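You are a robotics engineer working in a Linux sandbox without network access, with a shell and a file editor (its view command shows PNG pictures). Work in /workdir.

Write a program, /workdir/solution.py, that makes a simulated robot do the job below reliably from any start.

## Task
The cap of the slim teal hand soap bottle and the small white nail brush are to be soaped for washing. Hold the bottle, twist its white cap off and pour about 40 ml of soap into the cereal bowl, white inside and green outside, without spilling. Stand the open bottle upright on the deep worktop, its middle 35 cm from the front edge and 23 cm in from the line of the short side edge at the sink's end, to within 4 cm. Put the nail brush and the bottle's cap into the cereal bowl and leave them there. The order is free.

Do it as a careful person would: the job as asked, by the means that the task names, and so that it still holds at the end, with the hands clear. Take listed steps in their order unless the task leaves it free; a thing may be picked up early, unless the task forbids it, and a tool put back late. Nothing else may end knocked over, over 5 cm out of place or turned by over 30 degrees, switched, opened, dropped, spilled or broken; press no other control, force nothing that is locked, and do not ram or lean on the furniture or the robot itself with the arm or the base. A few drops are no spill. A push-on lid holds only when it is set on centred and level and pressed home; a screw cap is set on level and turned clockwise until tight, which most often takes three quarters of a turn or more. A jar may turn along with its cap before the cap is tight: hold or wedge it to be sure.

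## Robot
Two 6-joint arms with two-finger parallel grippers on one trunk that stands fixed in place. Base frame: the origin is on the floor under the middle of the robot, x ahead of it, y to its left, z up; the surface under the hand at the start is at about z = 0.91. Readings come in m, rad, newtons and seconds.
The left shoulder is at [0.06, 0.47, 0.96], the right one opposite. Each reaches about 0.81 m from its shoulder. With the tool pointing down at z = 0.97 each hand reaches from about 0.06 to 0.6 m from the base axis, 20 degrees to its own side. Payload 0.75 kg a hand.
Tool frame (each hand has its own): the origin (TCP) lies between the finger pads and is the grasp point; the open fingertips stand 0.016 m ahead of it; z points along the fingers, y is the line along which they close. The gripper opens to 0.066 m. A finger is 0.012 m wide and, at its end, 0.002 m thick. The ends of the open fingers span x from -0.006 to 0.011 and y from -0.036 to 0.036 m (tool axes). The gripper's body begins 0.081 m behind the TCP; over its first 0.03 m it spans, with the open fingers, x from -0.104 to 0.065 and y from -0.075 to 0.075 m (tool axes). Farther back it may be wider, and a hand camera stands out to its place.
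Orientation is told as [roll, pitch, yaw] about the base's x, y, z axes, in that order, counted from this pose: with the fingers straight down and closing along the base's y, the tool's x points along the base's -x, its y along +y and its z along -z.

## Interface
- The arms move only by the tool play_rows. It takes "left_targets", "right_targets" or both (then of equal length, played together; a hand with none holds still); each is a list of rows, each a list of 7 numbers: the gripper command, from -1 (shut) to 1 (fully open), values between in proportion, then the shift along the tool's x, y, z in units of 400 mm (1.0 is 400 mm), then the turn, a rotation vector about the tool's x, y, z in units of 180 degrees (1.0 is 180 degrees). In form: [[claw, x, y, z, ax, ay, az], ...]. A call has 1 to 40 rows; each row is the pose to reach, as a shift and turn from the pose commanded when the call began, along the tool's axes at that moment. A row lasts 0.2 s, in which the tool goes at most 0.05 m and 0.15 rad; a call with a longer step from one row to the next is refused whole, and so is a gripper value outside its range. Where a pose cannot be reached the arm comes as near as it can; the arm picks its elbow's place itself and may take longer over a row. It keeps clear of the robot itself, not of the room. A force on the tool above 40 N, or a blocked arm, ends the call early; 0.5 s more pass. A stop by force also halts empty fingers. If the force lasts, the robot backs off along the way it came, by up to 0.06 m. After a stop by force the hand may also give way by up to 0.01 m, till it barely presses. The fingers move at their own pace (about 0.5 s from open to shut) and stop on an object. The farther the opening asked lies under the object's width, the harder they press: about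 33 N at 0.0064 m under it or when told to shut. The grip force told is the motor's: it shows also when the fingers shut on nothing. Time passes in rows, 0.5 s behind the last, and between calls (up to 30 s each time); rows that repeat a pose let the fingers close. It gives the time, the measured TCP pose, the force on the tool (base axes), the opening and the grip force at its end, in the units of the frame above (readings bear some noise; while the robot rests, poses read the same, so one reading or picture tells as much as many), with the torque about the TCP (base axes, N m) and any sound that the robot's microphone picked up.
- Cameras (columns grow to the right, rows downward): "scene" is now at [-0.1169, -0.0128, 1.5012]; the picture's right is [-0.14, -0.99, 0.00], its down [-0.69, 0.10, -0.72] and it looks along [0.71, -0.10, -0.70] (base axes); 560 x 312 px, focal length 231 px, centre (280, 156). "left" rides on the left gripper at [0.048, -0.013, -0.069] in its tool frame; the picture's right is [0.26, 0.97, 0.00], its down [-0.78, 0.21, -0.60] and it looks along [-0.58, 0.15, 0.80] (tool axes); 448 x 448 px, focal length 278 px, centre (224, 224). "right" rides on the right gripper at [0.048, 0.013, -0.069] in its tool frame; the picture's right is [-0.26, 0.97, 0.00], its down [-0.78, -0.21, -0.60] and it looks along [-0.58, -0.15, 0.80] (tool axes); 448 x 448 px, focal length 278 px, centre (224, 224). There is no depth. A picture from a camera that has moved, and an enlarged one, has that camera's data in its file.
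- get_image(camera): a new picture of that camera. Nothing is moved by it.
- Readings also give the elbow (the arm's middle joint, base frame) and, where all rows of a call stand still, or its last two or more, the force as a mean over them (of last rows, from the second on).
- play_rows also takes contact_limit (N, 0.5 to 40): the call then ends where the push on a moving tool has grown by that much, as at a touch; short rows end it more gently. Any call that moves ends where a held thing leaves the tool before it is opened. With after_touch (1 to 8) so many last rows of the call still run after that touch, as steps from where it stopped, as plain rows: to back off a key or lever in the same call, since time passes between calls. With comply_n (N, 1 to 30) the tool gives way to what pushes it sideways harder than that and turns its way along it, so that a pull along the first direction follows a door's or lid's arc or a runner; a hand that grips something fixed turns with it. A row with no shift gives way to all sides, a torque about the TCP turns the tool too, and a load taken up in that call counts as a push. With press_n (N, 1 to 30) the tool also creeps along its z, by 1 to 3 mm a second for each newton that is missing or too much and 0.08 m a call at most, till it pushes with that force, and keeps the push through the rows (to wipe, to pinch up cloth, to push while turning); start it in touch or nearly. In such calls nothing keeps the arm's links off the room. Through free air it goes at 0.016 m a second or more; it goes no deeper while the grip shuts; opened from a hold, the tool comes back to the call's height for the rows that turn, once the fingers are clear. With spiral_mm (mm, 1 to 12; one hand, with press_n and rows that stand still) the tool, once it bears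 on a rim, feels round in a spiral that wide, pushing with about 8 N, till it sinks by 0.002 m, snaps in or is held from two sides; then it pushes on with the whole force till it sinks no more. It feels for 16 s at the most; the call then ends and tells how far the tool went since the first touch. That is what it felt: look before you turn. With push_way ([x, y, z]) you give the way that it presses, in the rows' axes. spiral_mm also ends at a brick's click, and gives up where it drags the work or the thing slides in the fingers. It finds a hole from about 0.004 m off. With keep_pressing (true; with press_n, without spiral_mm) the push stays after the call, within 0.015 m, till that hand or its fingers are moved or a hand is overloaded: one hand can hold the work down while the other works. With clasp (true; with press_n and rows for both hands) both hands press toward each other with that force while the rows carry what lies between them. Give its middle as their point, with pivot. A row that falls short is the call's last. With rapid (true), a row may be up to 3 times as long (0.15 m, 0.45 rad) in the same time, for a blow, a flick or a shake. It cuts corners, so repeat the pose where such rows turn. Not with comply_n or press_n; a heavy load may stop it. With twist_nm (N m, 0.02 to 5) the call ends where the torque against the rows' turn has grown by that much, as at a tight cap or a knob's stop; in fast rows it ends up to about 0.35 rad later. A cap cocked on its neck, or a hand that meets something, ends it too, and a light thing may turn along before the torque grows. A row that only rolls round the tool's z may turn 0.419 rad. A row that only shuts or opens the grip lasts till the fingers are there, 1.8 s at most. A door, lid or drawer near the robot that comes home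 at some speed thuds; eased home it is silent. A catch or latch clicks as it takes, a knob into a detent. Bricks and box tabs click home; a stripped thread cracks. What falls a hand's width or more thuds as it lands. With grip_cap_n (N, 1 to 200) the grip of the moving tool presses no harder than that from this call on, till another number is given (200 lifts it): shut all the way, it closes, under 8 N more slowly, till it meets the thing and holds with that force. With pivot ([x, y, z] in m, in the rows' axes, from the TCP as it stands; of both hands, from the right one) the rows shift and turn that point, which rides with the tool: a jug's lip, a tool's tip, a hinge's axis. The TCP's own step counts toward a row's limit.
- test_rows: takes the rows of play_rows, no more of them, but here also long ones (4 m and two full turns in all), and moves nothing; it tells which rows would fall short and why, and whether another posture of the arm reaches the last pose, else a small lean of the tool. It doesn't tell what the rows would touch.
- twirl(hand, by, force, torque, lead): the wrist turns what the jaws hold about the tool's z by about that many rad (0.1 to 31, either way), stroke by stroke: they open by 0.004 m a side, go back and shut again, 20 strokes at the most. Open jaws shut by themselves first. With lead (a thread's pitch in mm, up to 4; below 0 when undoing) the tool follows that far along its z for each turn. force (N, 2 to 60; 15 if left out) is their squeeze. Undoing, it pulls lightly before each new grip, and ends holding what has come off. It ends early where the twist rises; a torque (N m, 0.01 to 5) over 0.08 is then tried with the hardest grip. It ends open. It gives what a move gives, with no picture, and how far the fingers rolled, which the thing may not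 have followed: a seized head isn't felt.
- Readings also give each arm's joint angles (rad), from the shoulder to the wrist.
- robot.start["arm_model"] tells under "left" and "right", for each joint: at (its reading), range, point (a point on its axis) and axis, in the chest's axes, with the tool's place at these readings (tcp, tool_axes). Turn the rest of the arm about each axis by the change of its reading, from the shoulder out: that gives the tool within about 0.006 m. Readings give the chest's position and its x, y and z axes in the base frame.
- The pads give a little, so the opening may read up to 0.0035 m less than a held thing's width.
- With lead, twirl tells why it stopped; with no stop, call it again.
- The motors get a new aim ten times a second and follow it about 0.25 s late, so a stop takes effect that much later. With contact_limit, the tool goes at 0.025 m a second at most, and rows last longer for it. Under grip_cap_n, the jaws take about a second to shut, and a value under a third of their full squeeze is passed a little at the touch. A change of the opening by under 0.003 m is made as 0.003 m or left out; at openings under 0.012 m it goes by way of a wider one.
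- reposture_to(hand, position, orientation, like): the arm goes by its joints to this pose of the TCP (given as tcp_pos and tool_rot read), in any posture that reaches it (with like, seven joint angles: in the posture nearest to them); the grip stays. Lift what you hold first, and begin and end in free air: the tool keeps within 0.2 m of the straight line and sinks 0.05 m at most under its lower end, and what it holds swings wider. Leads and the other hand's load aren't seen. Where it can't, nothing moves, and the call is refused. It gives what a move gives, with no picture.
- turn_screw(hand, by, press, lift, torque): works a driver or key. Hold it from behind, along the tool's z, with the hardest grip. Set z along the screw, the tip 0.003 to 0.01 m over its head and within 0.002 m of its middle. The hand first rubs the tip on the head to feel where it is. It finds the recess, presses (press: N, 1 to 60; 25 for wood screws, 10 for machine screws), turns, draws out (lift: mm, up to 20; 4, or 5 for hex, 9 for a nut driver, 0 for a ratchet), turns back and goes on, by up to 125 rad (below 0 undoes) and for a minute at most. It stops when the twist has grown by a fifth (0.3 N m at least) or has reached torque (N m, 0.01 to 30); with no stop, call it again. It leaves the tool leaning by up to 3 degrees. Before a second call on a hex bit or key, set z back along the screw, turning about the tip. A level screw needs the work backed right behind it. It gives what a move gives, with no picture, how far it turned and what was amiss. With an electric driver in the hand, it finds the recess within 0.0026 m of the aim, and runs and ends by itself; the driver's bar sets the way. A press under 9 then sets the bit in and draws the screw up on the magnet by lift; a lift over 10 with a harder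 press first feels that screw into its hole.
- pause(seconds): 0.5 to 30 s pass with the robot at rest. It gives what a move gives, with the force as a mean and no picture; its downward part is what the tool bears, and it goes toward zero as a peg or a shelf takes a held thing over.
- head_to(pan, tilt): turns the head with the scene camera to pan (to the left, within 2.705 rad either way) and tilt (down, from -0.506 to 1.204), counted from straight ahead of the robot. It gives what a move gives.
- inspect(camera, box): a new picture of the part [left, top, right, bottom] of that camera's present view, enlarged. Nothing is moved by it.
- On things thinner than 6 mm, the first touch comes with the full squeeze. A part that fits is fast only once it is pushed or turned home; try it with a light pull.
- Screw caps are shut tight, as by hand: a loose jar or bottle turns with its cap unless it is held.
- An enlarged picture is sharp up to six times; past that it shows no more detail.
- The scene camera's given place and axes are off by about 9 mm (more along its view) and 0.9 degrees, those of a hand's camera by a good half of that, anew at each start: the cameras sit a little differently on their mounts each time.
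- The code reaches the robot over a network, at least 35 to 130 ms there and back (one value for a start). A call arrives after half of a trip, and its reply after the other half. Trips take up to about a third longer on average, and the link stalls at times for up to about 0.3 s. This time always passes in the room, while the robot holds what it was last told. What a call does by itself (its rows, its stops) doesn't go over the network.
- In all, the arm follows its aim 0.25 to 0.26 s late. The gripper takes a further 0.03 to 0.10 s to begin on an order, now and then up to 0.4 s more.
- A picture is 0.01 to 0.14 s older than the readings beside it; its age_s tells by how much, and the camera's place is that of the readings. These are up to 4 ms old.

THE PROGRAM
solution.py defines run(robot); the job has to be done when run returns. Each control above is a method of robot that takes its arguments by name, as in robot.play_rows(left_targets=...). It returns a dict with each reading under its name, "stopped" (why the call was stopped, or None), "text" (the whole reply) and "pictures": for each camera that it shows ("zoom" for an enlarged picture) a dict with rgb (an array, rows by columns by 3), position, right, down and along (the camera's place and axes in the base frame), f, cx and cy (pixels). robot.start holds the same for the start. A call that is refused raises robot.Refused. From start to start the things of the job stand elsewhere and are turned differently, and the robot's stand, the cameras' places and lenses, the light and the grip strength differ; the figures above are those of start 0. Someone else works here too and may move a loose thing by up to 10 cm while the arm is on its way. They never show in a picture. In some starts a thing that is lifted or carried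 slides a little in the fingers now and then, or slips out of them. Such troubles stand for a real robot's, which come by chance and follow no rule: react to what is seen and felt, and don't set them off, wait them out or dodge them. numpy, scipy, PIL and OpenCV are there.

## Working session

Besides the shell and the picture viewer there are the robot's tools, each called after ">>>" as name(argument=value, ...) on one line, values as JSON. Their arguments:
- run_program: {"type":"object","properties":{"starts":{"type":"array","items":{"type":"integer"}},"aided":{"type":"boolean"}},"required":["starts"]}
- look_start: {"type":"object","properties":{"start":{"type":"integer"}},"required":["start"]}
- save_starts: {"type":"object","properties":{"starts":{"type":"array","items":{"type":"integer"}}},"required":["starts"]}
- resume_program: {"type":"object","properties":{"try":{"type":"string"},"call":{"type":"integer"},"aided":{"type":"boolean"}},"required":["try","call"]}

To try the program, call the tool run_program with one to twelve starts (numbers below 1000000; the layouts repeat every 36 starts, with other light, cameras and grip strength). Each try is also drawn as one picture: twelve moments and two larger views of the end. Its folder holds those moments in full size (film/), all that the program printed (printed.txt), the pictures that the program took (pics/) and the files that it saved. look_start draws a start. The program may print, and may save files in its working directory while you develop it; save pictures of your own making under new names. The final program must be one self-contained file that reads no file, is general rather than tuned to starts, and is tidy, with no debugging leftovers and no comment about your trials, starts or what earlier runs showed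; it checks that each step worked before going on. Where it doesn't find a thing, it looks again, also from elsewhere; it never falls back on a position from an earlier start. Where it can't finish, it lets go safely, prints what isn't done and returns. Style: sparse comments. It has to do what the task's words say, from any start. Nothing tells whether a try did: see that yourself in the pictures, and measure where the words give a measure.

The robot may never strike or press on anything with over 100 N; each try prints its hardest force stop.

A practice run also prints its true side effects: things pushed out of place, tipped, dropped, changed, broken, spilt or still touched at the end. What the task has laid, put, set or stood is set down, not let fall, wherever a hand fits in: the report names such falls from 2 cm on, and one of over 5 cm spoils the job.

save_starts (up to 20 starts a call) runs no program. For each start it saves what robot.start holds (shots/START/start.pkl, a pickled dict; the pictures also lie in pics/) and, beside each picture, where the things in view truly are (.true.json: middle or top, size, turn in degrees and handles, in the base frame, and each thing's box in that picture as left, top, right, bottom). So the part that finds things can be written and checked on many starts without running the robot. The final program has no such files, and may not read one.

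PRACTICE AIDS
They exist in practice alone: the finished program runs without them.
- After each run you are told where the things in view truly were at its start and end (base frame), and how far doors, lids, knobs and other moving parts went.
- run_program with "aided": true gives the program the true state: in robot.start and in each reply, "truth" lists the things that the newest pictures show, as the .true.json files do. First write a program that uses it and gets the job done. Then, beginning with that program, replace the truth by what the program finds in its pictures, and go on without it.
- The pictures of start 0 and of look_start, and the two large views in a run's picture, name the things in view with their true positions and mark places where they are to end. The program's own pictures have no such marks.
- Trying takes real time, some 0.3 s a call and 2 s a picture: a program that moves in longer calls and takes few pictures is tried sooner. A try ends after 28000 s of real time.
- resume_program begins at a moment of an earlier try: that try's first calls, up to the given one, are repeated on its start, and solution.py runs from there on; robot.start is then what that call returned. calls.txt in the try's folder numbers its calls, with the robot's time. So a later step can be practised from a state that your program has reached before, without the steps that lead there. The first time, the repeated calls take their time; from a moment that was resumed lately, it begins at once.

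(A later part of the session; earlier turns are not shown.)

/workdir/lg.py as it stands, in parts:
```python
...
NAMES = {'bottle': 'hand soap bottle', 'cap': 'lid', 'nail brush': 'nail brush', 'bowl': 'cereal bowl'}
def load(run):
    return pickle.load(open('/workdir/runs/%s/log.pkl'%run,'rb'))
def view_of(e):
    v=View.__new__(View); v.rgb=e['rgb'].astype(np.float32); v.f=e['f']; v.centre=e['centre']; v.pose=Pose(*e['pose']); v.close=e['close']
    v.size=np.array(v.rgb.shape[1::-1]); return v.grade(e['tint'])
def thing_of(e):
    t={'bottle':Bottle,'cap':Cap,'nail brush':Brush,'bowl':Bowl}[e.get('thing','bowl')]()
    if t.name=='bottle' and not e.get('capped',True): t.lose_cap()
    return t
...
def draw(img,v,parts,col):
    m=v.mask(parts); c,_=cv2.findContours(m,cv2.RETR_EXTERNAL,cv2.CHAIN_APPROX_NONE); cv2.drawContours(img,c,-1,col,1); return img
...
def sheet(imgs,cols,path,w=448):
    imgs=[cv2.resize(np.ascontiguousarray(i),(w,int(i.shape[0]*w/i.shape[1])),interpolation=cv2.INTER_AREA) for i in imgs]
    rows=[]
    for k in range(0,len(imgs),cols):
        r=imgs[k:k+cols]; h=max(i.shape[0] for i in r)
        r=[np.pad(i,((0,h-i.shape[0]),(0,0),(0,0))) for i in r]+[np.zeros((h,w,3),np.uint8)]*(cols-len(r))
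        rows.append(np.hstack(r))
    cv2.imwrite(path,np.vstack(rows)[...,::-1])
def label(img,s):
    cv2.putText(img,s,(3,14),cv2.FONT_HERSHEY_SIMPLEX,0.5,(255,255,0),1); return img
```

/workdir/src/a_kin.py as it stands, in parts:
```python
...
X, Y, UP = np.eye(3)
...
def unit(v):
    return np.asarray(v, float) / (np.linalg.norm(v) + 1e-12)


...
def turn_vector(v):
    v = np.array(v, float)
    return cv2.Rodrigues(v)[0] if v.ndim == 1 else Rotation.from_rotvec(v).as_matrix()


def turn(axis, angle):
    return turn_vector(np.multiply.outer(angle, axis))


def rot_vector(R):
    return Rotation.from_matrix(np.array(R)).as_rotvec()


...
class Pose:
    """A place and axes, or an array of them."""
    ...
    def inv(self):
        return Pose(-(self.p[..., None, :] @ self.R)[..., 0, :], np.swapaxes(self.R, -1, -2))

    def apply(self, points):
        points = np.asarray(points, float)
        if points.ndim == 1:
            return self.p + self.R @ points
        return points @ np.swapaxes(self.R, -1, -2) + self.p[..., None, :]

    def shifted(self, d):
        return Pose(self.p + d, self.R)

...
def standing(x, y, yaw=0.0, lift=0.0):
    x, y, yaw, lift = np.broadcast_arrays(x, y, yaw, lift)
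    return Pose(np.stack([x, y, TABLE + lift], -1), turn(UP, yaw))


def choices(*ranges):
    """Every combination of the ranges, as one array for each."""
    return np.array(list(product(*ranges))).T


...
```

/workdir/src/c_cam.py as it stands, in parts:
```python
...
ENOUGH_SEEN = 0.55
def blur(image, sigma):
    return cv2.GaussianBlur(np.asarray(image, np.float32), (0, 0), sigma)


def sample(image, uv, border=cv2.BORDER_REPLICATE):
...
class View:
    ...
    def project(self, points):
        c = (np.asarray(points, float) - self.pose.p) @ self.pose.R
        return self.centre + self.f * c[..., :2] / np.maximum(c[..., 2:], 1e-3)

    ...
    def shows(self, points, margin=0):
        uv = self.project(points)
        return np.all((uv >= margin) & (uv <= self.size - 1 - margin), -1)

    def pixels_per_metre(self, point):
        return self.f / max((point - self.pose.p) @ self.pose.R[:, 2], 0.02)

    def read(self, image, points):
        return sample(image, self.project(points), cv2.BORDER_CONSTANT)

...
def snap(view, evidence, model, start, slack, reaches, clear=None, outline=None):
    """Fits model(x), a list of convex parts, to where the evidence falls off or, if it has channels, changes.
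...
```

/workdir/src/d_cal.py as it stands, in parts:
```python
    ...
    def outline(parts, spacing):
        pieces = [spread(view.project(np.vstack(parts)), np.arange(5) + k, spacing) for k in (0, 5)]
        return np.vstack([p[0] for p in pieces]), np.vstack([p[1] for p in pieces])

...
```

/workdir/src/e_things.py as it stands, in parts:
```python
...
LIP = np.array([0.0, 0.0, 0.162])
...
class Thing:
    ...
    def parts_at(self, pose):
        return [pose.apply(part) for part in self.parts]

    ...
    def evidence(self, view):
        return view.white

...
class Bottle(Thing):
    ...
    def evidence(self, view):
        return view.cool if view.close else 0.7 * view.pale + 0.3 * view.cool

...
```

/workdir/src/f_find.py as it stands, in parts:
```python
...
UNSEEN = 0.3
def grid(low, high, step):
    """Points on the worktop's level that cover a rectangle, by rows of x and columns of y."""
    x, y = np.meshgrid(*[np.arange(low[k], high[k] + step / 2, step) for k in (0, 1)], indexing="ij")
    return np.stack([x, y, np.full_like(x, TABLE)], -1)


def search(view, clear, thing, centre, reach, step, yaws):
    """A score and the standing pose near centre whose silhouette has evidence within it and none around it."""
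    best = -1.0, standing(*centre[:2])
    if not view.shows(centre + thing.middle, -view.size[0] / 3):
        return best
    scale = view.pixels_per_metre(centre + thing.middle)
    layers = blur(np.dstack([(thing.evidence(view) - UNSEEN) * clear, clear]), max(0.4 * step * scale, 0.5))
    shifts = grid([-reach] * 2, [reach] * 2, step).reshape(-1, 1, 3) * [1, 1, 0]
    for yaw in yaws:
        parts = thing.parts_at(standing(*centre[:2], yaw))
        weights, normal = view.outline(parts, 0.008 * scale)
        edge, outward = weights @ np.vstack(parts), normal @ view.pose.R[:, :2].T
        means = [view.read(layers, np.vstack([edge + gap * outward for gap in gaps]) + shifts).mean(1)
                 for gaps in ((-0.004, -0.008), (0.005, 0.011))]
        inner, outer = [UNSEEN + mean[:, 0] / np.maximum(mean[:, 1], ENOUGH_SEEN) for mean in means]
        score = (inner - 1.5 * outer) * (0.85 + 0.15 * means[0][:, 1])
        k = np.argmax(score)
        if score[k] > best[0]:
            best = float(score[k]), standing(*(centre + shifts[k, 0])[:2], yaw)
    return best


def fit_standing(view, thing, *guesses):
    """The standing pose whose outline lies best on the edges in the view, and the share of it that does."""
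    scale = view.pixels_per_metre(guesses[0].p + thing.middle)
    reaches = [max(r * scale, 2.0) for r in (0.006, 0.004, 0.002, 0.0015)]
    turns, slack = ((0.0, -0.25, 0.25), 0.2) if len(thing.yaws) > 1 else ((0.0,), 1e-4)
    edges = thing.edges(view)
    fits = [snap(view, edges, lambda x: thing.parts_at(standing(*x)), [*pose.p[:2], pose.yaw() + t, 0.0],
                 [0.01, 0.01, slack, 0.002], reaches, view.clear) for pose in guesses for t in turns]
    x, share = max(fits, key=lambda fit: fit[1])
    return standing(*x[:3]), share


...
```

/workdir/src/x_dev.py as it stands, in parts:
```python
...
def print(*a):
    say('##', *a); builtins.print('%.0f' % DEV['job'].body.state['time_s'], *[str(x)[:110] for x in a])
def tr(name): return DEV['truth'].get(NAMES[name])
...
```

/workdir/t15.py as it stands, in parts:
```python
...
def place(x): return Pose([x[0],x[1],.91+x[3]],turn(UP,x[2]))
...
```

View /workdir/v/a.png

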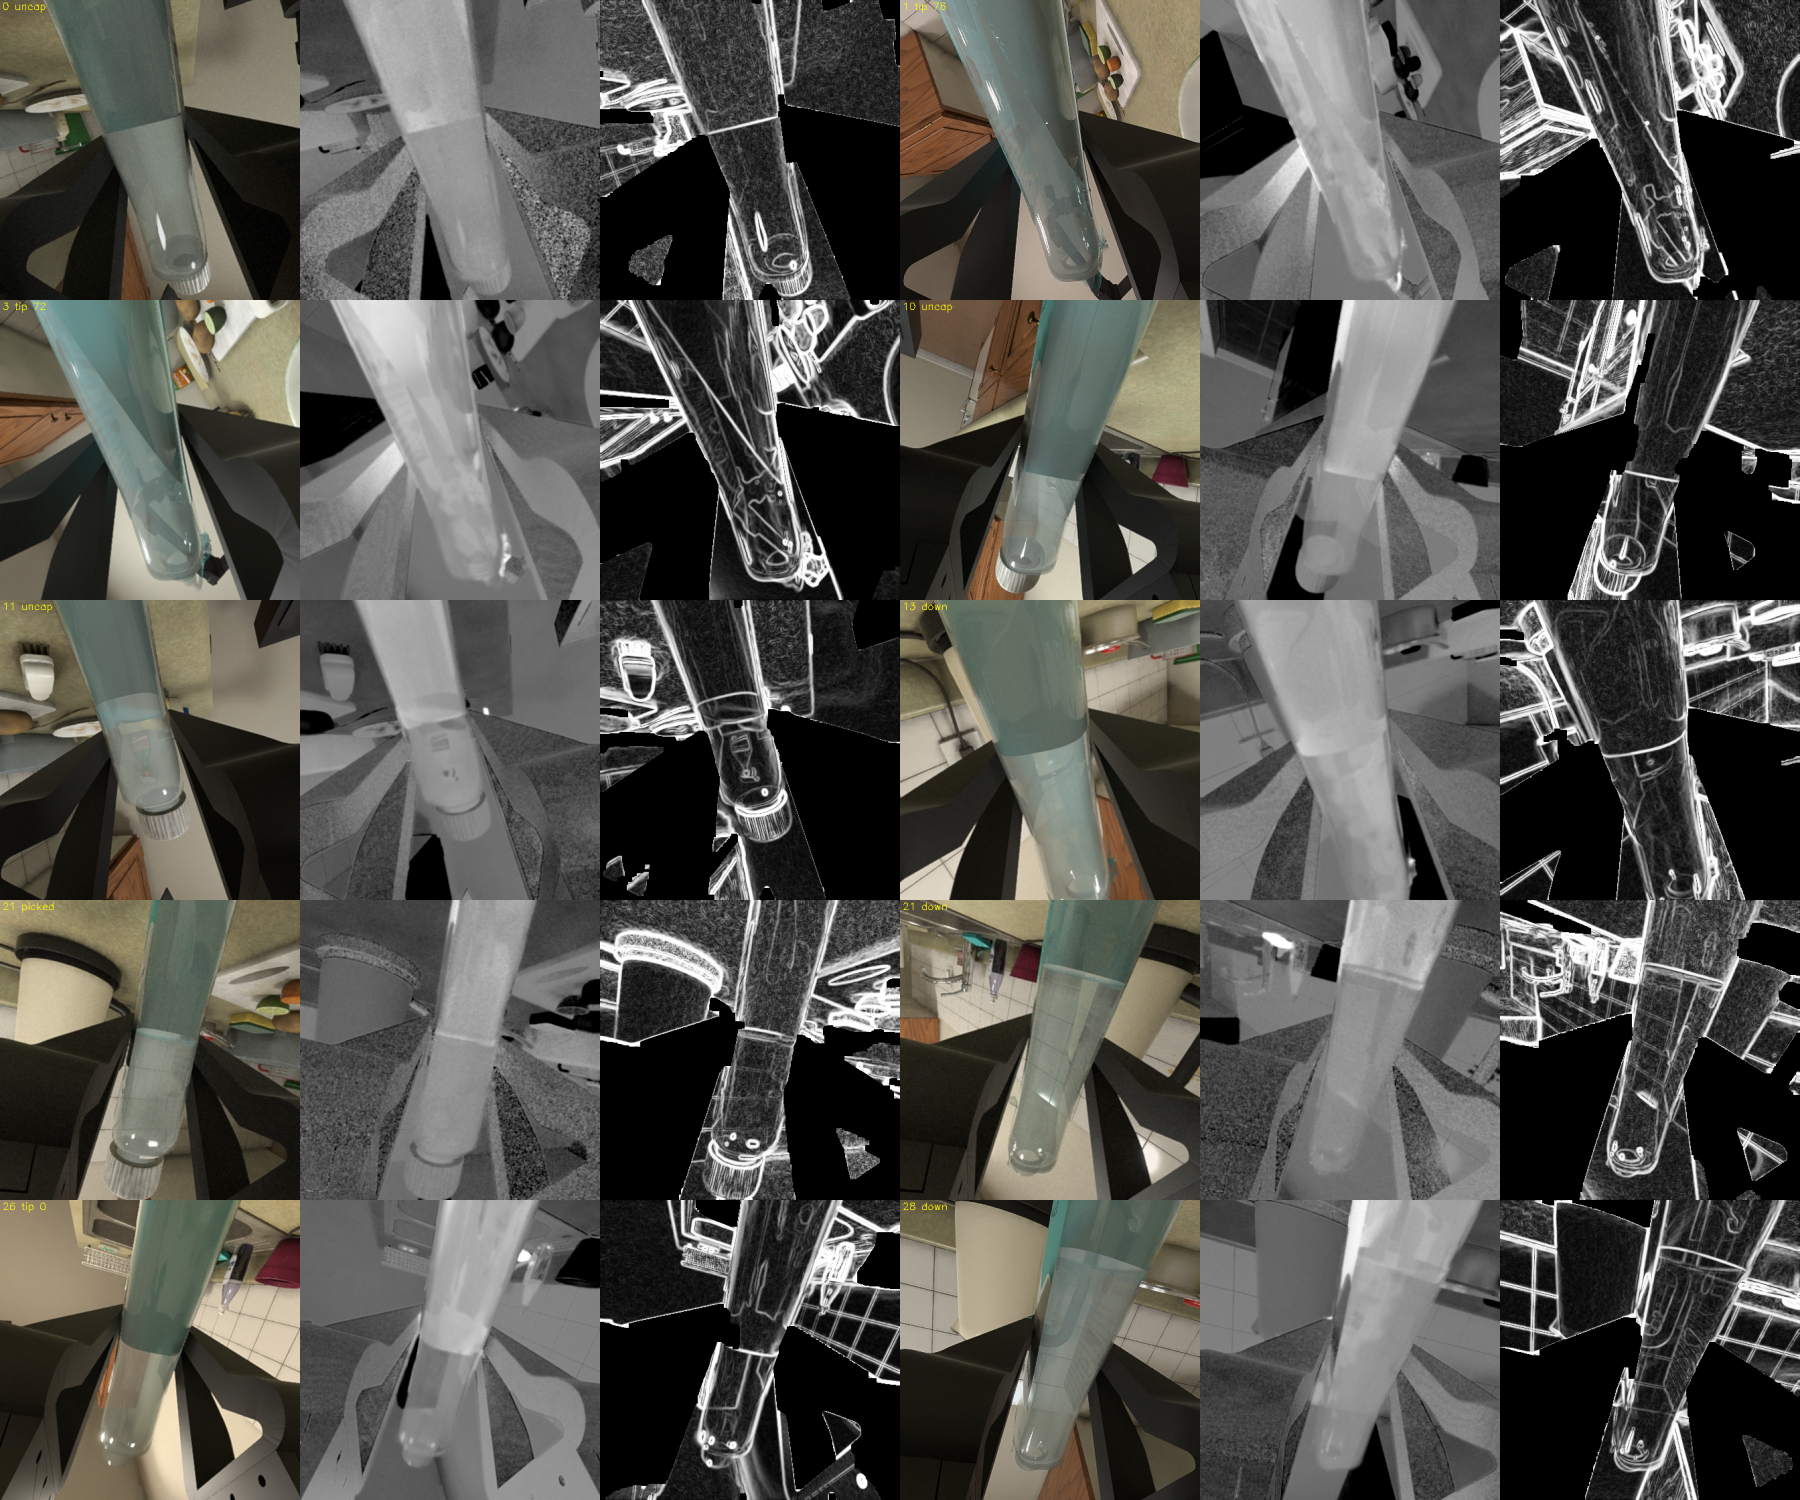

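```bash
cd /workdir; cat > t30.py <<'E'
from lg import *
import time
def slid(hold, x):
    return Pose(x[:3], turn_vector([0, x[3], x[4]])) * hold
def fit_held(view, thing, tool):
    tint = 2 * (view.blue - view.red)
    edges = np.dstack([view.light / 0.6, 2 * tint])
    def model(x):
        return thing.parts_at(tool * slid(thing.hold, x))
    def worth(x):
        parts = model(x)
        weights, normal = view.outline(parts, 3.0)
        uv = weights @ view.project(np.vstack(parts))
        seen = np.all((uv > 3) & (uv < view.size - 4), 1) * sample(view.clear, uv + 3 * normal)
        step = sample(edges, uv - 2.5 * normal) - sample(edges, uv + 2.5 * normal)
        within = sample(tint, uv - 7 * normal) - sample(tint, uv + 7 * normal)
        along = np.abs(normal @ unit(np.diff(view.project((tool * thing.hold).apply([0.08 * UP, LIP])), axis=0)[0]))
        return np.sum(seen * (1 + 2 * along) * (np.tanh(np.linalg.norm(step, axis=1) / 0.3) + np.tanh(within / 0.2) - 0.8))
    fits = []
    for down in np.arange(-0.014, 0.05, 0.007):
        x = snap(view, tint, model, [down, 0, 0, 0, 0], [0.004, 0.002, 0.012, 0.15, 0.02], (36, 18, 9), view.clear)[0]
        fits.append(snap(view, edges, model, x, [0.004, 0.001, 0.004, 0.04, 0.01], (6, 3), view.clear))
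    x, share = max(fits, key=lambda fit: worth(fit[0]) - 500 * abs(fit[0][0]))
    return x, share, [round(worth(f[0])) for f in fits]
if __name__=='__main__':
  H=pickle.load(open('held22.pkl','rb')); out=[]
  for e in H:
    if e['thing']=='bottle' and e['close']:
        v=view_of(e); t=thing_of(e); T=Pose(*e['tool']); t.hold=Pose(*e['hold']); tr=e['truth'][NAMES['bottle']]
        d=(np.array(tr['centre'])-(T*t.hold).apply(.081*UP))@T.R*1000
        t0=time.time(); x,share,W=fit_held(v,t,T)
        P=T*slid(t.hold,x); d2=(P.apply(.081*UP)-(T*t.hold).apply(.081*UP))@T.R*1000
        print('%2d %3d %-8s true %-16s fit %-16s rot %5.1f %4.1f sh %.2f tilt %s/%.0f'%(e['run'],e['n'],e['tag'],np.round(d),np.round(d2),*np.degrees(x[3:]),share,tr['tilt'],np.degrees(np.arccos(P.R[2,2]))),W,'%.1f'%(time.time()-t0))
        out.append(label(draw(e['rgb'].copy(),v,t.parts_at(P),(255,0,0)),'%d %d'%(e['run'],e['n'])))
  sheet(out[::3],7,'v/a.png',270)
E
python3 t30.py
```

```text
 0  63 picked   true [ 1. -3. -0.]    fit [ 9. -2.  2.]    rot  -2.5 -2.4 sh 0.65 tilt 2/3 [307, 288, 356, 255, 279, 215, 239, 233, 196, 183] 0.1
 0  71 uncap    true [ 2. -3. -2.]    fit [ 7. -2. -4.]    rot  -8.6 -0.3 sh 0.64 tilt 10/3 [229, 47, 210, 45, 28, 91, 199, 123, 98, 127] 0.1
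 0 102 tip 0    true [ 3. -2. -2.]    fit [14. -1. -1.]    rot  -0.0  0.7 sh 0.82 tilt 1/1 [222, 222, 227, 221, 222, 221, 293, 295, 99, 129] 0.1
 0 108 trickle  true [ 3. -1. -2.]    fit [33.  3. -7.]    rot -12.6 -7.6 sh 0.29 tilt 59/68 [63, 64, 63, 58, 56, 77, 109, 66, 24, -32] 0.1
 0 170 tip 78   true [ 4. -2. -2.]    fit [-5. -0. -5.]    rot   8.1  3.3 sh 0.58 tilt 77/75 [158, 210, 232, 161, 87, 40, 86, 91, 30, 63] 0.1
 0 178 down     true [ 2. -3. -2.]    fit [ 5. -0. -5.]    rot   3.5  2.2 sh 0.76 tilt 0/4 [276, 308, 280, 306, 304, 217, 231, 183, 224, 205] 0.1
 1  63 picked   true [ 1. -2.  2.]    fit [-1. -0. -1.]    rot   1.6  0.3 sh 0.67 tilt 1/3 [339, 337, 324, 327, 323, 99, 214, 196, 176, 166] 0.1
 1  72 uncap    true [-1. -5. -2.]    fit [14. -0. -1.]    rot  -1.6  0.6 sh 0.71 tilt 11/10 [69, 153, 324, 271, 326, 304, 327, 201, 130, 125] 0.1
 1 103 tip 0    true [ 2. -4.  0.]    fit [ 8. -0. -0.]    rot   1.2  0.6 sh 0.82 tilt 1/1 [292, 292, 287, 291, 311, 334, 335, 214, 152, 143] 0.1
 1 109 trickle  true [ 5. -2.  2.]    fit [13.  1. -2.]    rot   1.1  0.0 sh 0.64 tilt 60/60 [124, 71, 119, 119, 118, 190, 55, 66, 51, 47] 0.1
 1 167 tip 76   true [ 7. -2.  1.]    fit [17.  1. -3.]    rot   1.0 -0.3 sh 0.52 tilt 76/77 [133, 100, 117, 127, 84, 144, 161, 123, 56, 51] 0.1
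 1 175 down     true [ 2. -4.  1.]    fit [12.  3. -7.]    rot   4.6  2.2 sh 0.64 tilt 0/5 [290, 291, 308, 292, 299, 275, 189, 139, 134, 121] 0.1
 3  62 picked   true [-1. -2.  3.]    fit [21.  2.  7.]    rot   3.1  1.4 sh 0.56 tilt 1/4 [169, 120, 88, 115, 104, 113, 184, 145, 125, 48] 0.1
 3  66 down     true [ 1. -4.  1.]    fit [-0.  1.  0.]    rot  -2.4  0.2 sh 0.87 tilt 0/2 [222, 237, 258, 214, 228, 219, 208, 6, 6, 12] 0.1
 3  84 picked   true [ 1. -4.  3.]    fit [ 5. -1.  0.]    rot   1.1  0.4 sh 0.76 tilt 2/2 [355, 356, 356, 366, 364, 57, 60, 6, 116, 59] 0.1
 3  91 uncap    true [ 2. -5. -0.]    fit [15. -0. -0.]    rot  -1.2  0.8 sh 0.66 tilt 12/10 [195, 275, 274, 275, 266, 257, 331, 318, 80, 103] 0.1
 3 120 tip 0    true [ 3. -6.  1.]    fit [ 9. -0.  0.]    rot   1.3 -0.2 sh 0.77 tilt 1/2 [270, 273, 268, 272, 268, 359, 355, 357, 154, 128] 0.1
 3 126 trickle  true [ 8. -5.  3.]    fit [ 8. -1.  1.]    rot   1.0 -0.2 sh 0.71 tilt 60/60 [119, 163, 206, 202, 195, 57, 60, 50, 125, 87] 0.1
 3 174 trickle  true [10. -2.  3.]    fit [12. -0.  1.]    rot  -0.2 -0.8 sh 0.76 tilt 86/86 [180, 203, 198, 202, 194, 122, 136, 136, 71, 69] 0.1
 3 194 tip 72   true [ 9. -3.  3.]    fit [10.  2. -3.]    rot   0.0 -0.4 sh 0.55 tilt 72/72 [163, 185, 197, 174, 140, 169, 168, 94, 97, 87] 0.1
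 3 221 down     true [ 3. -5.  2.]    fit [10. -1.  1.]    rot   0.5 -0.1 sh 0.82 tilt 1/1 [322, 319, 322, 338, 358, 402, 402, 368, 236, 129] 0.1
 5  66 picked   true [-1.  1. -5.]    fit [-3. -3. -0.]    rot  -2.4 -0.4 sh 0.79 tilt 0/2 [194, 230, 231, 156, 155, 167, 162, 124, 126, 126] 0.1
 5  73 uncap    true [-1.  3. -1.]    fit [ 7. -1.  1.]    rot  -4.1 -1.2 sh 0.74 tilt 22/19 [180, 247, 310, 304, 277, 140, 131, 110, 114, 145] 0.1
 5 103 tip 0    true [-1.  3. -2.]    fit [10. -1.  0.]    rot  -3.4 -1.8 sh 0.72 tilt 1/4 [312, 316, 311, 312, 316, 354, 247, 263, 139, 162] 0.1
 5 109 trickle  true [-4.  0. -3.]    fit [25. -1.  2.]    rot  -0.2  1.7 sh 0.66 tilt 59/59 [33, 58, 175, 122, 93, 95, 191, -4, 54, 152] 0.1
 5 167 tip 76   true [-5. -1. -3.]    fit [ 7.  2. -9.]    rot   2.3  1.6 sh 0.54 tilt 76/75 [155, 185, 156, 54, 54, 68, 91, 47, 100, -31] 0.1
 5 179 down     true [-0. -0. -4.]    fit [11. -3. -1.]    rot  -6.6  0.4 sh 0.66 tilt 1/7 [-18, 7, 23, 157, 79, 108, 76, 116, 20, 131] 0.1
10  61 picked   true [ 3. -6. -4.]    fit [10.  0. -5.]    rot   1.2  0.0 sh 0.90 tilt 0/2 [268, 278, 271, 276, 231, 178, 91, 166, 169, 118] 0.1
10  67 uncap    true [ 4. -6. -4.]    fit [ 7.  0. -5.]    rot   1.6 -0.0 sh 0.86 tilt 23/25 [350, 349, 344, 340, 351, 330, 273, 256, 248, 161] 0.1
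10  97 tip 0    true [ 6. -7. -4.]    fit [ 9.  0. -2.]    rot  -4.2 -0.7 sh 0.74 tilt 3/4 [290, 287, 286, 284, 287, 156, 112, 158, 161, 93] 0.1
10 103 trickle  true [-0. -4. -7.]    fit [ 4.  1. -4.]    rot  -6.3  0.6 sh 0.79 tilt 60/61 [260, 263, 257, 242, 241, 239, 211, 220, 202, 146] 0.1
10 185 tip 73   true [-2. -2. -7.]    fit [22.  0. -3.]    rot  -4.3 -1.9 sh 0.62 tilt 73/71 [125, 56, 116, 113, 116, 133, 204, 205, 160, 160] 0.1
10 199 down     true [  7.  -2. -11.] fit [15.  0. -4.]    rot  -4.8 -1.8 sh 0.54 tilt 4/5 [162, -18, 169, 182, 120, 98, 95, 112, 86, 105] 0.1
11  62 picked   true [-7. -3. -0.]    fit [ 1. -0. -3.]    rot   0.6  0.6 sh 0.77 tilt 1/2 [346, 335, 339, 341, 343, 113, 102, 110, 208, 237] 0.1
11  66 down     true [-5. -0. -3.]    fit [ 3.  1. -2.]    rot   0.3  0.8 sh 0.78 tilt 1/1 [202, 187, 339, 180, 183, 132, 124, 111, 118, 78] 0.1
11  93 picked   true [28.  1. 14.]    fit [26. -2. 17.]    rot  -1.4 -1.2 sh 0.85 tilt 1/2 [158, 38, 29, 60, 75, 9, 53, 266, 264, 33] 0.1
11 102 uncap    true [35. -1. 19.]    fit [-11.   1.   4.] rot -22.9 -6.4 sh 0.54 tilt 17/6 [224, 228, 225, 212, 146, 188, 142, 149, -31, -27] 0.1
11 120 uncap    true [35. -1. 19.]    fit [-7.  1.  4.]    rot -24.8 -6.3 sh 0.54 tilt 17/6 [180, 225, 222, 208, 166, 168, 133, -26, 147, -36] 0.1
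11 140 uncap    true [36. -0. 18.]    fit [-8.  1.  4.]    rot -23.9 -6.0 sh 0.59 tilt 17/6 [185, 229, 215, 203, 188, 143, 129, -11, -45, -39] 0.1
11 159 uncap    true [35. -0. 18.]    fit [-10.   1.   5.] rot -25.0 -6.8 sh 0.48 tilt 18/6 [181, 202, 195, 189, 175, 146, 154, 1, -9, -42] 0.1
11 178 uncap    true [35. -1. 17.]    fit [-7.  1.  2.]    rot -24.3 -6.5 sh 0.54 tilt 19/6 [224, 224, 220, 208, 163, 165, 114, 136, -43, -30] 0.1
13  83 picked   true [-3.  6. -1.]    fit [ 8.  0. -3.]    rot  -0.3 -2.0 sh 0.84 tilt 1/1 [274, 275, 278, 273, 311, 324, 6, 83, 65, 246] 0.1
13  92 uncap    true [-2.  8. -3.]    fit [12. -0. -6.]    rot  -5.1 -1.3 sh 0.62 tilt 23/18 [213, 231, 230, 206, 232, 208, 213, 142, 171, 113] 0.1
13 123 tip 0    true [-2.  3. -6.]    fit [ 2. -0. -0.]    rot  -0.3 -1.2 sh 0.68 tilt 0/1 [279, 294, 358, 356, 352, 316, 313, 304, 208, 242] 0.1
13 129 trickle  true [-5.  1. -7.]    fit [-6.  0. -6.]    rot   1.6  1.1 sh 0.62 tilt 60/59 [113, 45, 55, 80, 57, 89, 98, 93, 87, 84] 0.1
13 207 tip 72   true [-5. -0. -7.]    fit [12.  1. -6.]    rot   1.3  0.3 sh 0.43 tilt 72/72 [113, 160, 164, 92, 83, 82, 85, 87, 31, 27] 0.1
13 215 down     true [ 2.  4. -9.]    fit [ 3. -0. -6.]    rot  -4.1  1.4 sh 0.69 tilt 3/4 [180, 231, 216, 192, 223, 192, 160, 165, 136, 71] 0.1
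19  63 picked   true [ 1.  1. -5.]    fit [-2. -0. -3.]    rot   3.6 -0.8 sh 0.55 tilt 1/5 [232, 195, 209, 216, 138, 53, 43, 58, 181, 160] 0.1
19  72 uncap    true [-1. -2. -4.]    fit [ 8. -1. -5.]    rot   3.1 -0.7 sh 0.80 tilt 22/26 [340, 376, 381, 388, 381, 243, 183, 188, 151, 142] 0.1
19 104 tip 0    true [ 0. -3. -4.]    fit [13.  3.  5.]    rot  -4.5  4.3 sh 0.62 tilt 2/6 [217, 237, 295, 300, 242, 296, 110, 98, 174, 108] 0.1
19 110 trickle  true [-4. -1. -5.]    fit [-2.  3.  3.]    rot  -4.3  4.0 sh 0.73 tilt 61/64 [193, 193, 336, 327, 268, 259, 175, 227, 227, 125] 0.1
19 162 trickle  true [-3.  1. -5.]    fit [ 16.  -5. -11.] rot   7.8 -1.7 sh 0.59 tilt 89/86 [321, 324, 323, 93, 70, 37, 114, 116, 160, 86] 0.1
19 178 trickle  true [-4.  1. -4.]    fit [ 7. -1. -5.]    rot   2.6  0.8 sh 0.71 tilt 90/90 [174, 81, 186, 163, 159, 152, 16, 142, 140, 91] 0.1
19 188 tip 73   true [-5.  0. -5.]    fit [17.  0. -2.]    rot  -9.6  3.9 sh 0.48 tilt 74/77 [190, 164, 106, 192, 85, 115, 106, 72, 85, 59] 0.1
19 202 down     true [ 1.  3. -5.]    fit [-0.  3.  4.]    rot   0.6  2.1 sh 0.60 tilt 1/1 [110, 104, 240, 84, -55, 31, 24, 76, 66, 51] 0.1
21  65 picked   true [  8.   5. -10.] fit [ 6. -1. -0.]    rot   0.4 -0.4 sh 0.76 tilt 1/1 [181, 185, 259, 191, 210, 193, 164, 165, 96, 96] 0.1
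21  69 down     true [  7. -11.  -5.] fit [5. 0. 2.]       rot   1.0 -0.7 sh 0.82 tilt 2/1 [179, 225, 241, 234, 234, 238, 170, 175, 185, 82] 0.1
21  91 picked   true [  1. -12.  -7.] fit [-7.  0.  2.]    rot   2.6 -1.2 sh 0.72 tilt 2/4 [296, 309, 216, 302, 204, 302, 81, -42, 145, 85] 0.1
21  97 uncap    true [  8. -11.  -5.] fit [ 4. -0.  2.]    rot  -0.9 -0.2 sh 0.77 tilt 31/34 [337, 324, 331, 320, 306, 303, 115, 128, 231, 152] 0.1
21 132 tip 0    true [ 13. -11.  -4.] fit [15. -0.  6.]    rot  -3.7 -0.2 sh 0.80 tilt 4/3 [276, 276, 267, 263, 299, 295, 297, 123, 290, 241] 0.1
21 138 trickle  true [ 4. -4. -6.]    fit [30.  1. 10.]    rot  -9.5  1.6 sh 0.60 tilt 60/62 [88, 76, 74, 146, 69, 93, 151, 81, 111, 161] 0.1
21 196 tip 75   true [ 3. -1. -6.]    fit [12. -1.  1.]    rot  -2.9 -1.0 sh 0.55 tilt 75/74 [67, 74, 160, 111, 98, 104, 67, 81, 119, 114] 0.1
21 213 down     true [ 14. -13.  -2.] fit [-2.  1.  5.]    rot   1.5 -0.0 sh 0.53 tilt 4/2 [103, 189, 191, 178, 181, 178, 185, 70, 138, 115] 0.1
21 260 picked   true [ -0. -12.  -4.] fit [ 0. -0.  3.]    rot   1.5 -0.7 sh 0.85 tilt 0/2 [291, 288, 298, 301, 224, 213, 128, 123, 126, 111] 0.1
21 264 down     true [ 2. -8. -9.]    fit [-3.  0.  3.]    rot   2.0 -1.7 sh 0.64 tilt 0/2 [228, 264, 201, 98, 71, 20, 73, -5, 83, 53] 0.1
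24  61 picked   true [-0.  5. -2.]    fit [-5.  1. -2.]    rot   1.4  1.3 sh 0.62 tilt 2/3 [241, 224, 225, 235, 217, 232, 156, 129, 134, 79] 0.1
24  69 uncap    true [ 3.  4. -2.]    fit [19.  2. -7.]    rot -13.9 -0.2 sh 0.45 tilt 23/9 [65, -52, 54, 73, 79, 117, 74, 46, 75, 106] 0.1
24  98 tip 0    true [ 6.  4. -6.]    fit [ 2.  0. -4.]    rot  -1.6  0.2 sh 0.82 tilt 1/1 [244, 247, 249, 244, 248, 244, 233, 195, 81, 77] 0.1
24 105 trickle  true [ 1.  3. -7.]    fit [17.  3. -6.]    rot  -7.0 -2.6 sh 0.54 tilt 60/63 [115, 126, 170, 138, 181, 173, 133, 48, 36, -1] 0.1
24 161 tip 75   true [ 0.  1. -7.]    fit [ 2.  1. -4.]    rot  -1.6  0.2 sh 0.75 tilt 75/75 [262, 170, 226, 174, 173, 157, 164, 129, 99, 81] 0.1
24 170 down     true [ 4. -2. -7.]    fit [-6. -0. -4.]    rot   0.7  1.2 sh 0.70 tilt 2/2 [240, 135, 82, 75, 32, 24, 13, 59, 89, 45] 0.1
26  67 picked   true [-3.  3.  1.]    fit [ 1. -0.  1.]    rot   0.7  0.4 sh 0.84 tilt 2/2 [367, 370, 368, 382, 378, 308, 368, 285, 151, 140] 0.1
26  74 uncap    true [ 2. -0. -2.]    fit [-1.  0.  1.]    rot   1.4  0.4 sh 0.77 tilt 34/36 [358, 364, 356, 353, 346, 173, 180, 166, 185, 187] 0.1
26 110 tip 0    true [ 0. -2. -2.]    fit [ 1. -1.  1.]    rot   2.0  0.5 sh 0.71 tilt 1/2 [296, 299, 298, 297, 295, 74, 70, 149, 149, 61] 0.1
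26 119 trickle  true [-1.  1. -2.]    fit [ 25.  -7. -11.] rot  -1.5  1.4 sh 0.45 tilt 60/61 [137, 143, 138, 145, 114, 87, 80, 46, 40, 64] 0.1
26 171 tip 73   true [-0.  1. -2.]    fit [ 14.  -6. -11.] rot   5.5 -2.7 sh 0.54 tilt 74/71 [213, 212, 208, 217, 202, 158, 79, 95, 116, 86] 0.1
26 179 down     true [-0. -2. -2.]    fit [1. 1. 2.]       rot   4.6 -0.8 sh 0.72 tilt 1/4 [220, 208, 230, 149, 67, -41, 78, 89, 81, 34] 0.1
28  62 picked   true [-1. -1.  4.]    fit [10. -1. -4.]    rot   2.2 -1.8 sh 0.89 tilt 2/4 [248, 273, 274, 274, 264, 243, 60, 52, 103, 101] 0.1
28  71 uncap    true [-1. -1.  2.]    fit [10. -1. -4.]    rot   2.4 -1.8 sh 0.75 tilt 34/37 [334, 238, 183, 234, 350, 341, 238, 137, 141, 113] 0.1
28 109 tip 0    true [1. 0. 3.]       fit [13. -1. -2.]    rot   2.1 -1.0 sh 0.79 tilt 2/2 [256, 259, 257, 257, 257, 258, 110, 113, 124, 125] 0.1
28 115 trickle  true [0. 1. 3.]       fit [15. -1. -3.]    rot   2.2 -0.8 sh 0.77 tilt 60/60 [98, 127, 110, 124, 181, 124, 203, 43, 61, 55] 0.1
28 203 tip 76   true [-1.  1.  3.]    fit [12. -1. -4.]    rot   1.0 -0.7 sh 0.56 tilt 75/75 [194, 209, 178, 193, 195, 158, 137, 135, 139, 144] 0.1
28 217 down     true [ 1. -2.  1.]    fit [15. -1. -3.]    rot   2.8 -0.5 sh 0.67 tilt 2/3 [125, 167, 160, 160, 162, 161, 192, 122, 123, 126] 0.1
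```

View /workdir/v/a.png

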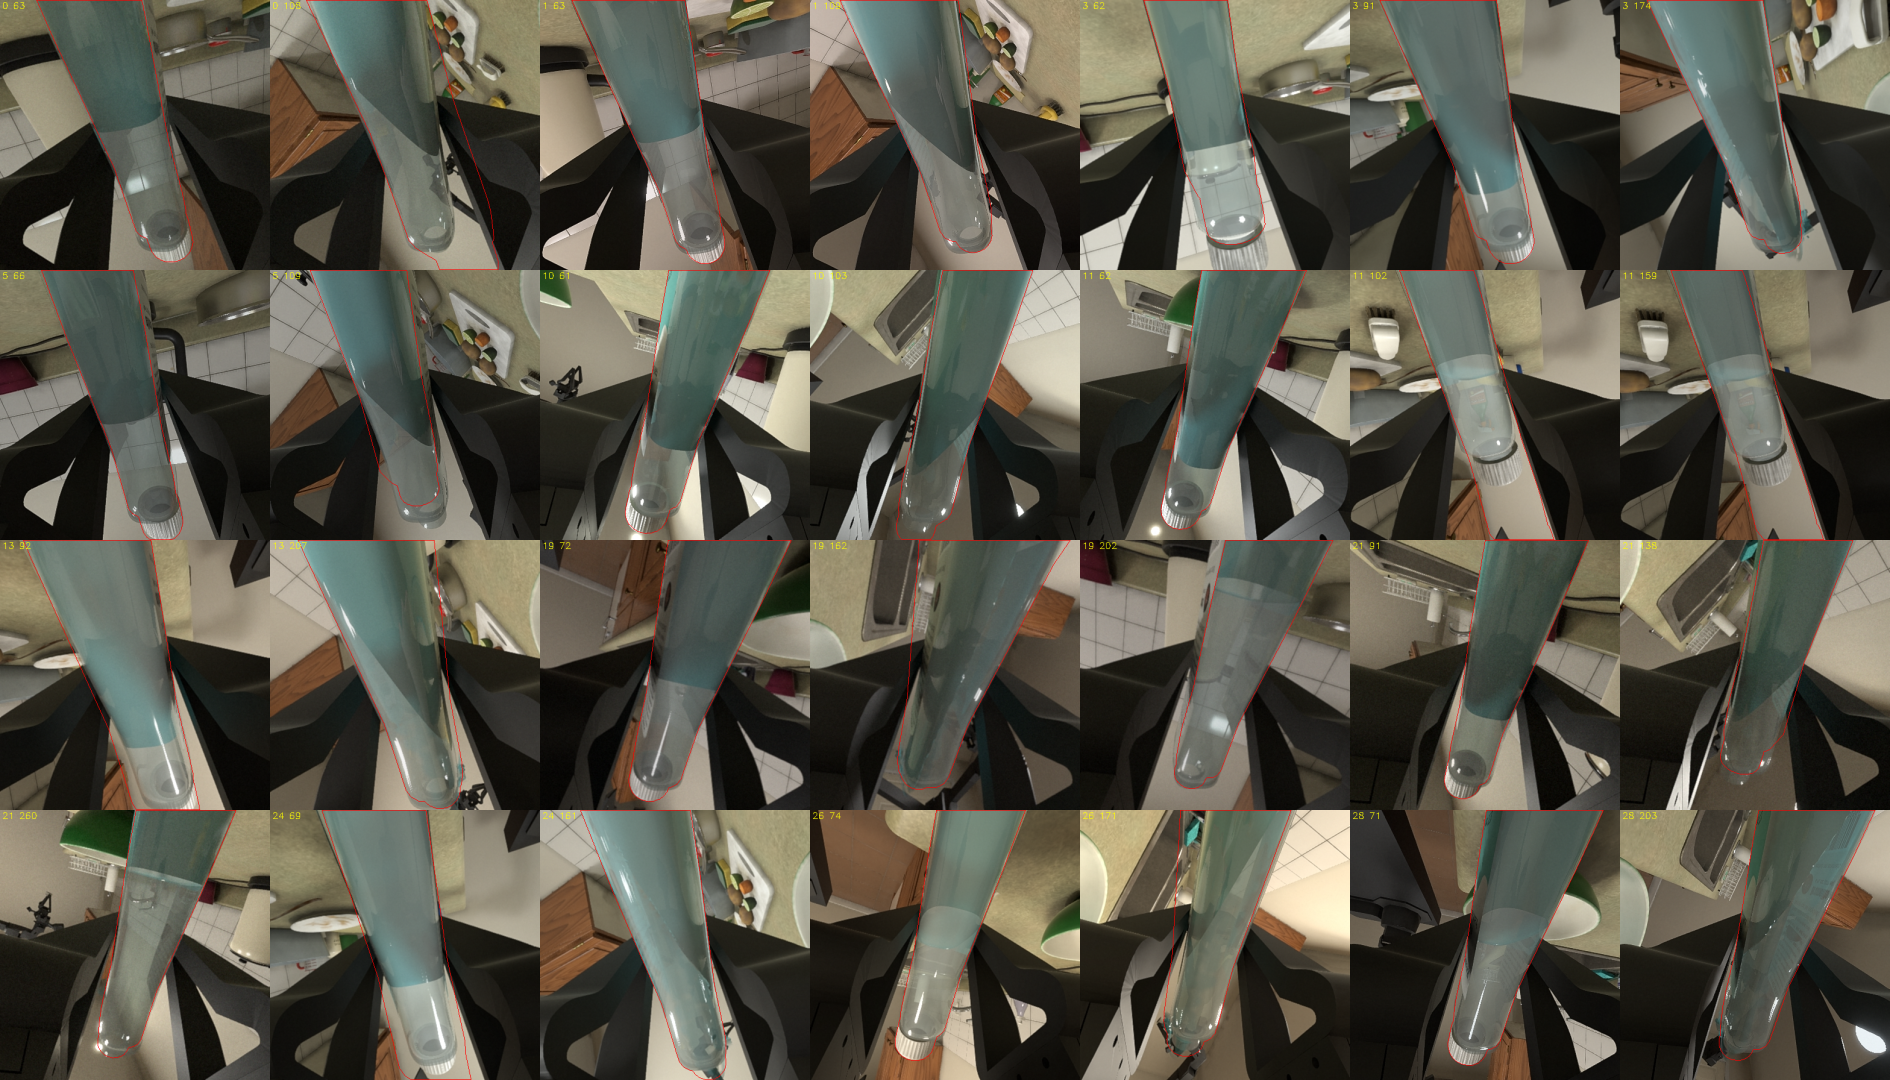

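```bash
cd /workdir; python3 - <<'E'
s=open('src/f_find.py').read()
a=s.index('def search(view'); b=s.index('def fit_standing(')
s=s[:a]+'''def best_fit(view, clear, thing, poses, shifts, step):
    """A score and the pose, among these and their shifts, whose silhouette has evidence within and none around."""
    best, middle = (-1.0, poses[0]), poses[0].apply(thing.middle)
    if not view.shows(middle, -view.size[0] / 3):
        return best
    scale = view.pixels_per_metre(middle)
    layers = blur(np.dstack([(thing.evidence(view) - UNSEEN) * clear, clear]), max(0.4 * step * scale, 0.5))
    for pose in poses:
        parts = thing.parts_at(pose)
        weights, normal = view.outline(parts, 0.008 * scale)
        edge, outward = weights @ np.vstack(parts), normal @ view.pose.R[:, :2].T
        means = [view.read(layers, np.vstack([edge + gap * outward for gap in gaps]) + shifts[:, None]).mean(1)
                 for gaps in ((-0.004, -0.008), (0.005, 0.011))]
        inner, outer = [UNSEEN + mean[:, 0] / np.maximum(mean[:, 1], ENOUGH_SEEN) for mean in means]
        score = (inner - 1.5 * outer) * (0.85 + 0.15 * means[0][:, 1])
        k = np.argmax(score)
        if score[k] > best[0]:
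            best = float(score[k]), pose.shifted(shifts[k])
    return best


def search(view, clear, thing, centre, reach, step, yaws):
    """The same for standing poses within reach of a place."""
    shifts = grid([-reach] * 2, [reach] * 2, step).reshape(-1, 3) * [1, 1, 0]
    return best_fit(view, clear, thing, [standing(*centre[:2], yaw) for yaw in yaws], shifts, step)


def fit_held(view, clear, thing, tool):
    """The pose in the tool of a thing that may have slid between the fingers, and how sure the fit is."""
    def slid(hold, x):
        return Pose([x[0], 0.0, x[1]], turn(Y, x[2])) * hold

    along, out = choices(np.arange(-0.024, 0.061, 0.004), np.arange(-0.028, 0.029, 0.004))
    poses = [tool * slid(thing.hold, [0, 0, angle]) for angle in np.arange(-5, 6) * 0.07]
    score, pose = best_fit(view, clear, thing, poses, np.column_stack([along, 0 * along, out]) @ tool.R.T, 0.004)
    rough, scale = tool.inv() * pose, view.pixels_per_metre(tool.p)
    x, share = snap(view, thing.edges(view), lambda x: thing.parts_at(tool * slid(rough, x)), np.zeros(3),
                    [0.006, 0.006, 0.06], [max(r * scale, 2.0) for r in (0.005, 0.003, 0.002)], clear)
    return slid(rough, x), score * share


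'''+s[b:]
open('src/f_find.py','w').write(s)
E
cat > t31.py <<'E'
from lg import *
import time
H=pickle.load(open('held22.pkl','rb')); out=[]; rng=np.random.default_rng(0); res={}
for e in H:
    if e['thing']=='bottle' and not e['close'] and e['tag'] in ('uncap','tip 0','picked','down'):
        v=view_of(e); t=thing_of(e); T=Pose(*e['tool']); h0=Pose(*e['hold']); tr=e['truth'][NAMES['bottle']]
        d=(np.array(tr['centre'])-(T*h0).apply(.081*UP))@T.R*1000
        t.hold=h0 if e['run']==11 else Pose([rng.uniform(-.035,.005),0,rng.uniform(-.015,.015)],turn(Y,rng.uniform(-.2,.2)))*h0
        hold,sure=fit_held(v,v.clear,t,T); P=T*hold
        d2=(hold.apply(.081*UP)-h0.apply(.081*UP))*1000; rot=np.degrees(rot_vector(hold.R@h0.R.T)[1])
        face=abs(T.R[:,1]@unit((T.p-v.pose.p)*[1,1,0]))
        res.setdefault(e['tag'],[]).append('%2d: t(%3.0f %3.0f) f(%3.0f %3.0f %3.0f°) s%.2f a%.1f'%(e['run'],d[0],d[2],d2[0],d2[2],rot,sure,face))
        if e['tag'] in('uncap',): out.append(label(draw(e['rgb'].copy(),v,t.parts_at(P),(255,0,0)),'%d %d'%(e['run'],e['n']))[:,120:440])
for k,r in res.items():
    print(k)
    for i in range(0,len(r),3): print('  ',' | '.join(r[i:i+3]))
sheet(out,8,'v/a.png',230)
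E
python3 t31.py
```

```text
picked
    0: t(  1  -0) f( -6  -7 -12°) s0.09 a0.2 |  1: t(  1   2) f( -4  -7  -0°) s0.14 a0.3 |  3: t( -1   3) f(  3  12   0°) s0.22 a0.5
    3: t(  1   3) f(  3   3  -0°) s0.68 a0.9 |  5: t( -1  -5) f( 51  15   1°) s0.00 a0.2 | 10: t(  3  -4) f( -3  -4  -0°) s0.50 a1.0
   11: t( -7  -0) f( -7  -2  -1°) s0.65 a0.9 | 11: t( 28  14) f( -6 -25   3°) s0.00 a0.1 | 13: t( -3  -1) f( -5  -2  -0°) s0.66 a1.0
   19: t(  1  -5) f(  5  -3  -2°) s0.55 a0.5 | 21: t(  8 -10) f( 44  52 -34°) s0.28 a0.0 | 21: t(  1  -7) f(  9  -2  -0°) s0.36 a1.0
   21: t( -0  -4) f( 12  -1  -0°) s0.35 a1.0 | 24: t( -0  -2) f(  3   0   1°) s0.56 a1.0 | 26: t( -3   1) f( -6   2  -0°) s0.16 a0.4
   28: t( -1   4) f( -3   2  -0°) s0.54 a1.0
uncap
    0: t(  2  -2) f(  3  -6  -2°) s0.37 a0.9 |  1: t( -1  -2) f( -4  -6  -0°) s0.42 a0.9 |  3: t(  2  -0) f(  3   0   0°) s0.64 a0.9
    5: t( -1  -1) f( -3  -3  -1°) s0.48 a0.7 | 10: t(  4  -4) f( -1   1   2°) s0.48 a0.8 | 11: t( 35  19) f( 34  21  -4°) s0.60 a0.9
   11: t( 35  19) f( 34  22  -5°) s0.61 a0.9 | 11: t( 36  18) f( 35  22  -5°) s0.60 a0.9 | 11: t( 35  18) f( 34  21  -4°) s0.61 a0.9
   11: t( 35  17) f( 35  20  -3°) s0.60 a0.9 | 13: t( -2  -3) f( -5   4   1°) s0.45 a0.9 | 19: t( -1  -4) f(  1  -2  -2°) s0.39 a0.8
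   21: t(  8  -5) f( 10   5  -3°) s0.65 a0.9 | 24: t(  3  -2) f(  5  -0   1°) s0.43 a0.9 | 26: t(  2  -2) f( -1  -5   0°) s0.60 a1.0
   28: t( -1   2) f( -4  -1  -1°) s0.36 a1.0
tip 0
    0: t(  3  -2) f(  8  -2  -0°) s0.50 a1.0 |  1: t(  2   0) f( -1  -2  -0°) s0.48 a1.0 |  3: t(  3   1) f(  2   2  -0°) s0.40 a1.0
    5: t( -1  -2) f(  1   0  -1°) s0.56 a1.0 | 10: t(  6  -4) f(  2  -2  -3°) s0.53 a1.0 | 13: t( -2  -6) f( -6  -5  -0°) s0.53 a0.9
   19: t(  0  -4) f(  5  -3   2°) s0.51 a0.9 | 21: t( 13  -4) f( 21   2  -5°) s0.49 a1.0 | 24: t(  6  -6) f( 10   1  -2°) s0.49 a1.0
   26: t(  0  -2) f( -3  -1  -0°) s0.40 a1.0 | 28: t(  1   3) f( -4   1   0°) s0.43 a1.0
down
    0: t(  2  -2) f(  6  -5  -0°) s0.58 a0.9 |  1: t(  2   1) f( -0  -2   0°) s0.63 a0.9 |  3: t(  1   1) f(  2   2  -0°) s0.68 a1.0
    3: t(  3   2) f(  4   3  -1°) s0.62 a1.0 |  5: t( -0  -4) f( 12   6  10°) s-0.00 a0.1 | 10: t(  7 -11) f(  3  -1  -4°) s0.12 a0.4
   11: t( -5  -3) f(-22  -0 -21°) s0.00 a0.0 | 13: t(  2  -9) f(  1  -7  -4°) s0.53 a0.9 | 19: t(  1  -5) f( -1 -16  -4°) s0.03 a0.3
   21: t(  7  -5) f( 13   2  -2°) s0.48 a1.0 | 21: t( 14  -2) f( 26   1  -5°) s0.53 a1.0 | 21: t(  2  -9) f(  8  -2  -0°) s0.60 a0.9
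   24: t(  4  -7) f(-28  22  -6°) s-0.01 a0.1 | 26: t( -0  -2) f( -3  -1  -0°) s0.61 a0.9 | 28: t(  1   1) f(  6  26  26°) s0.01 a0.2
```

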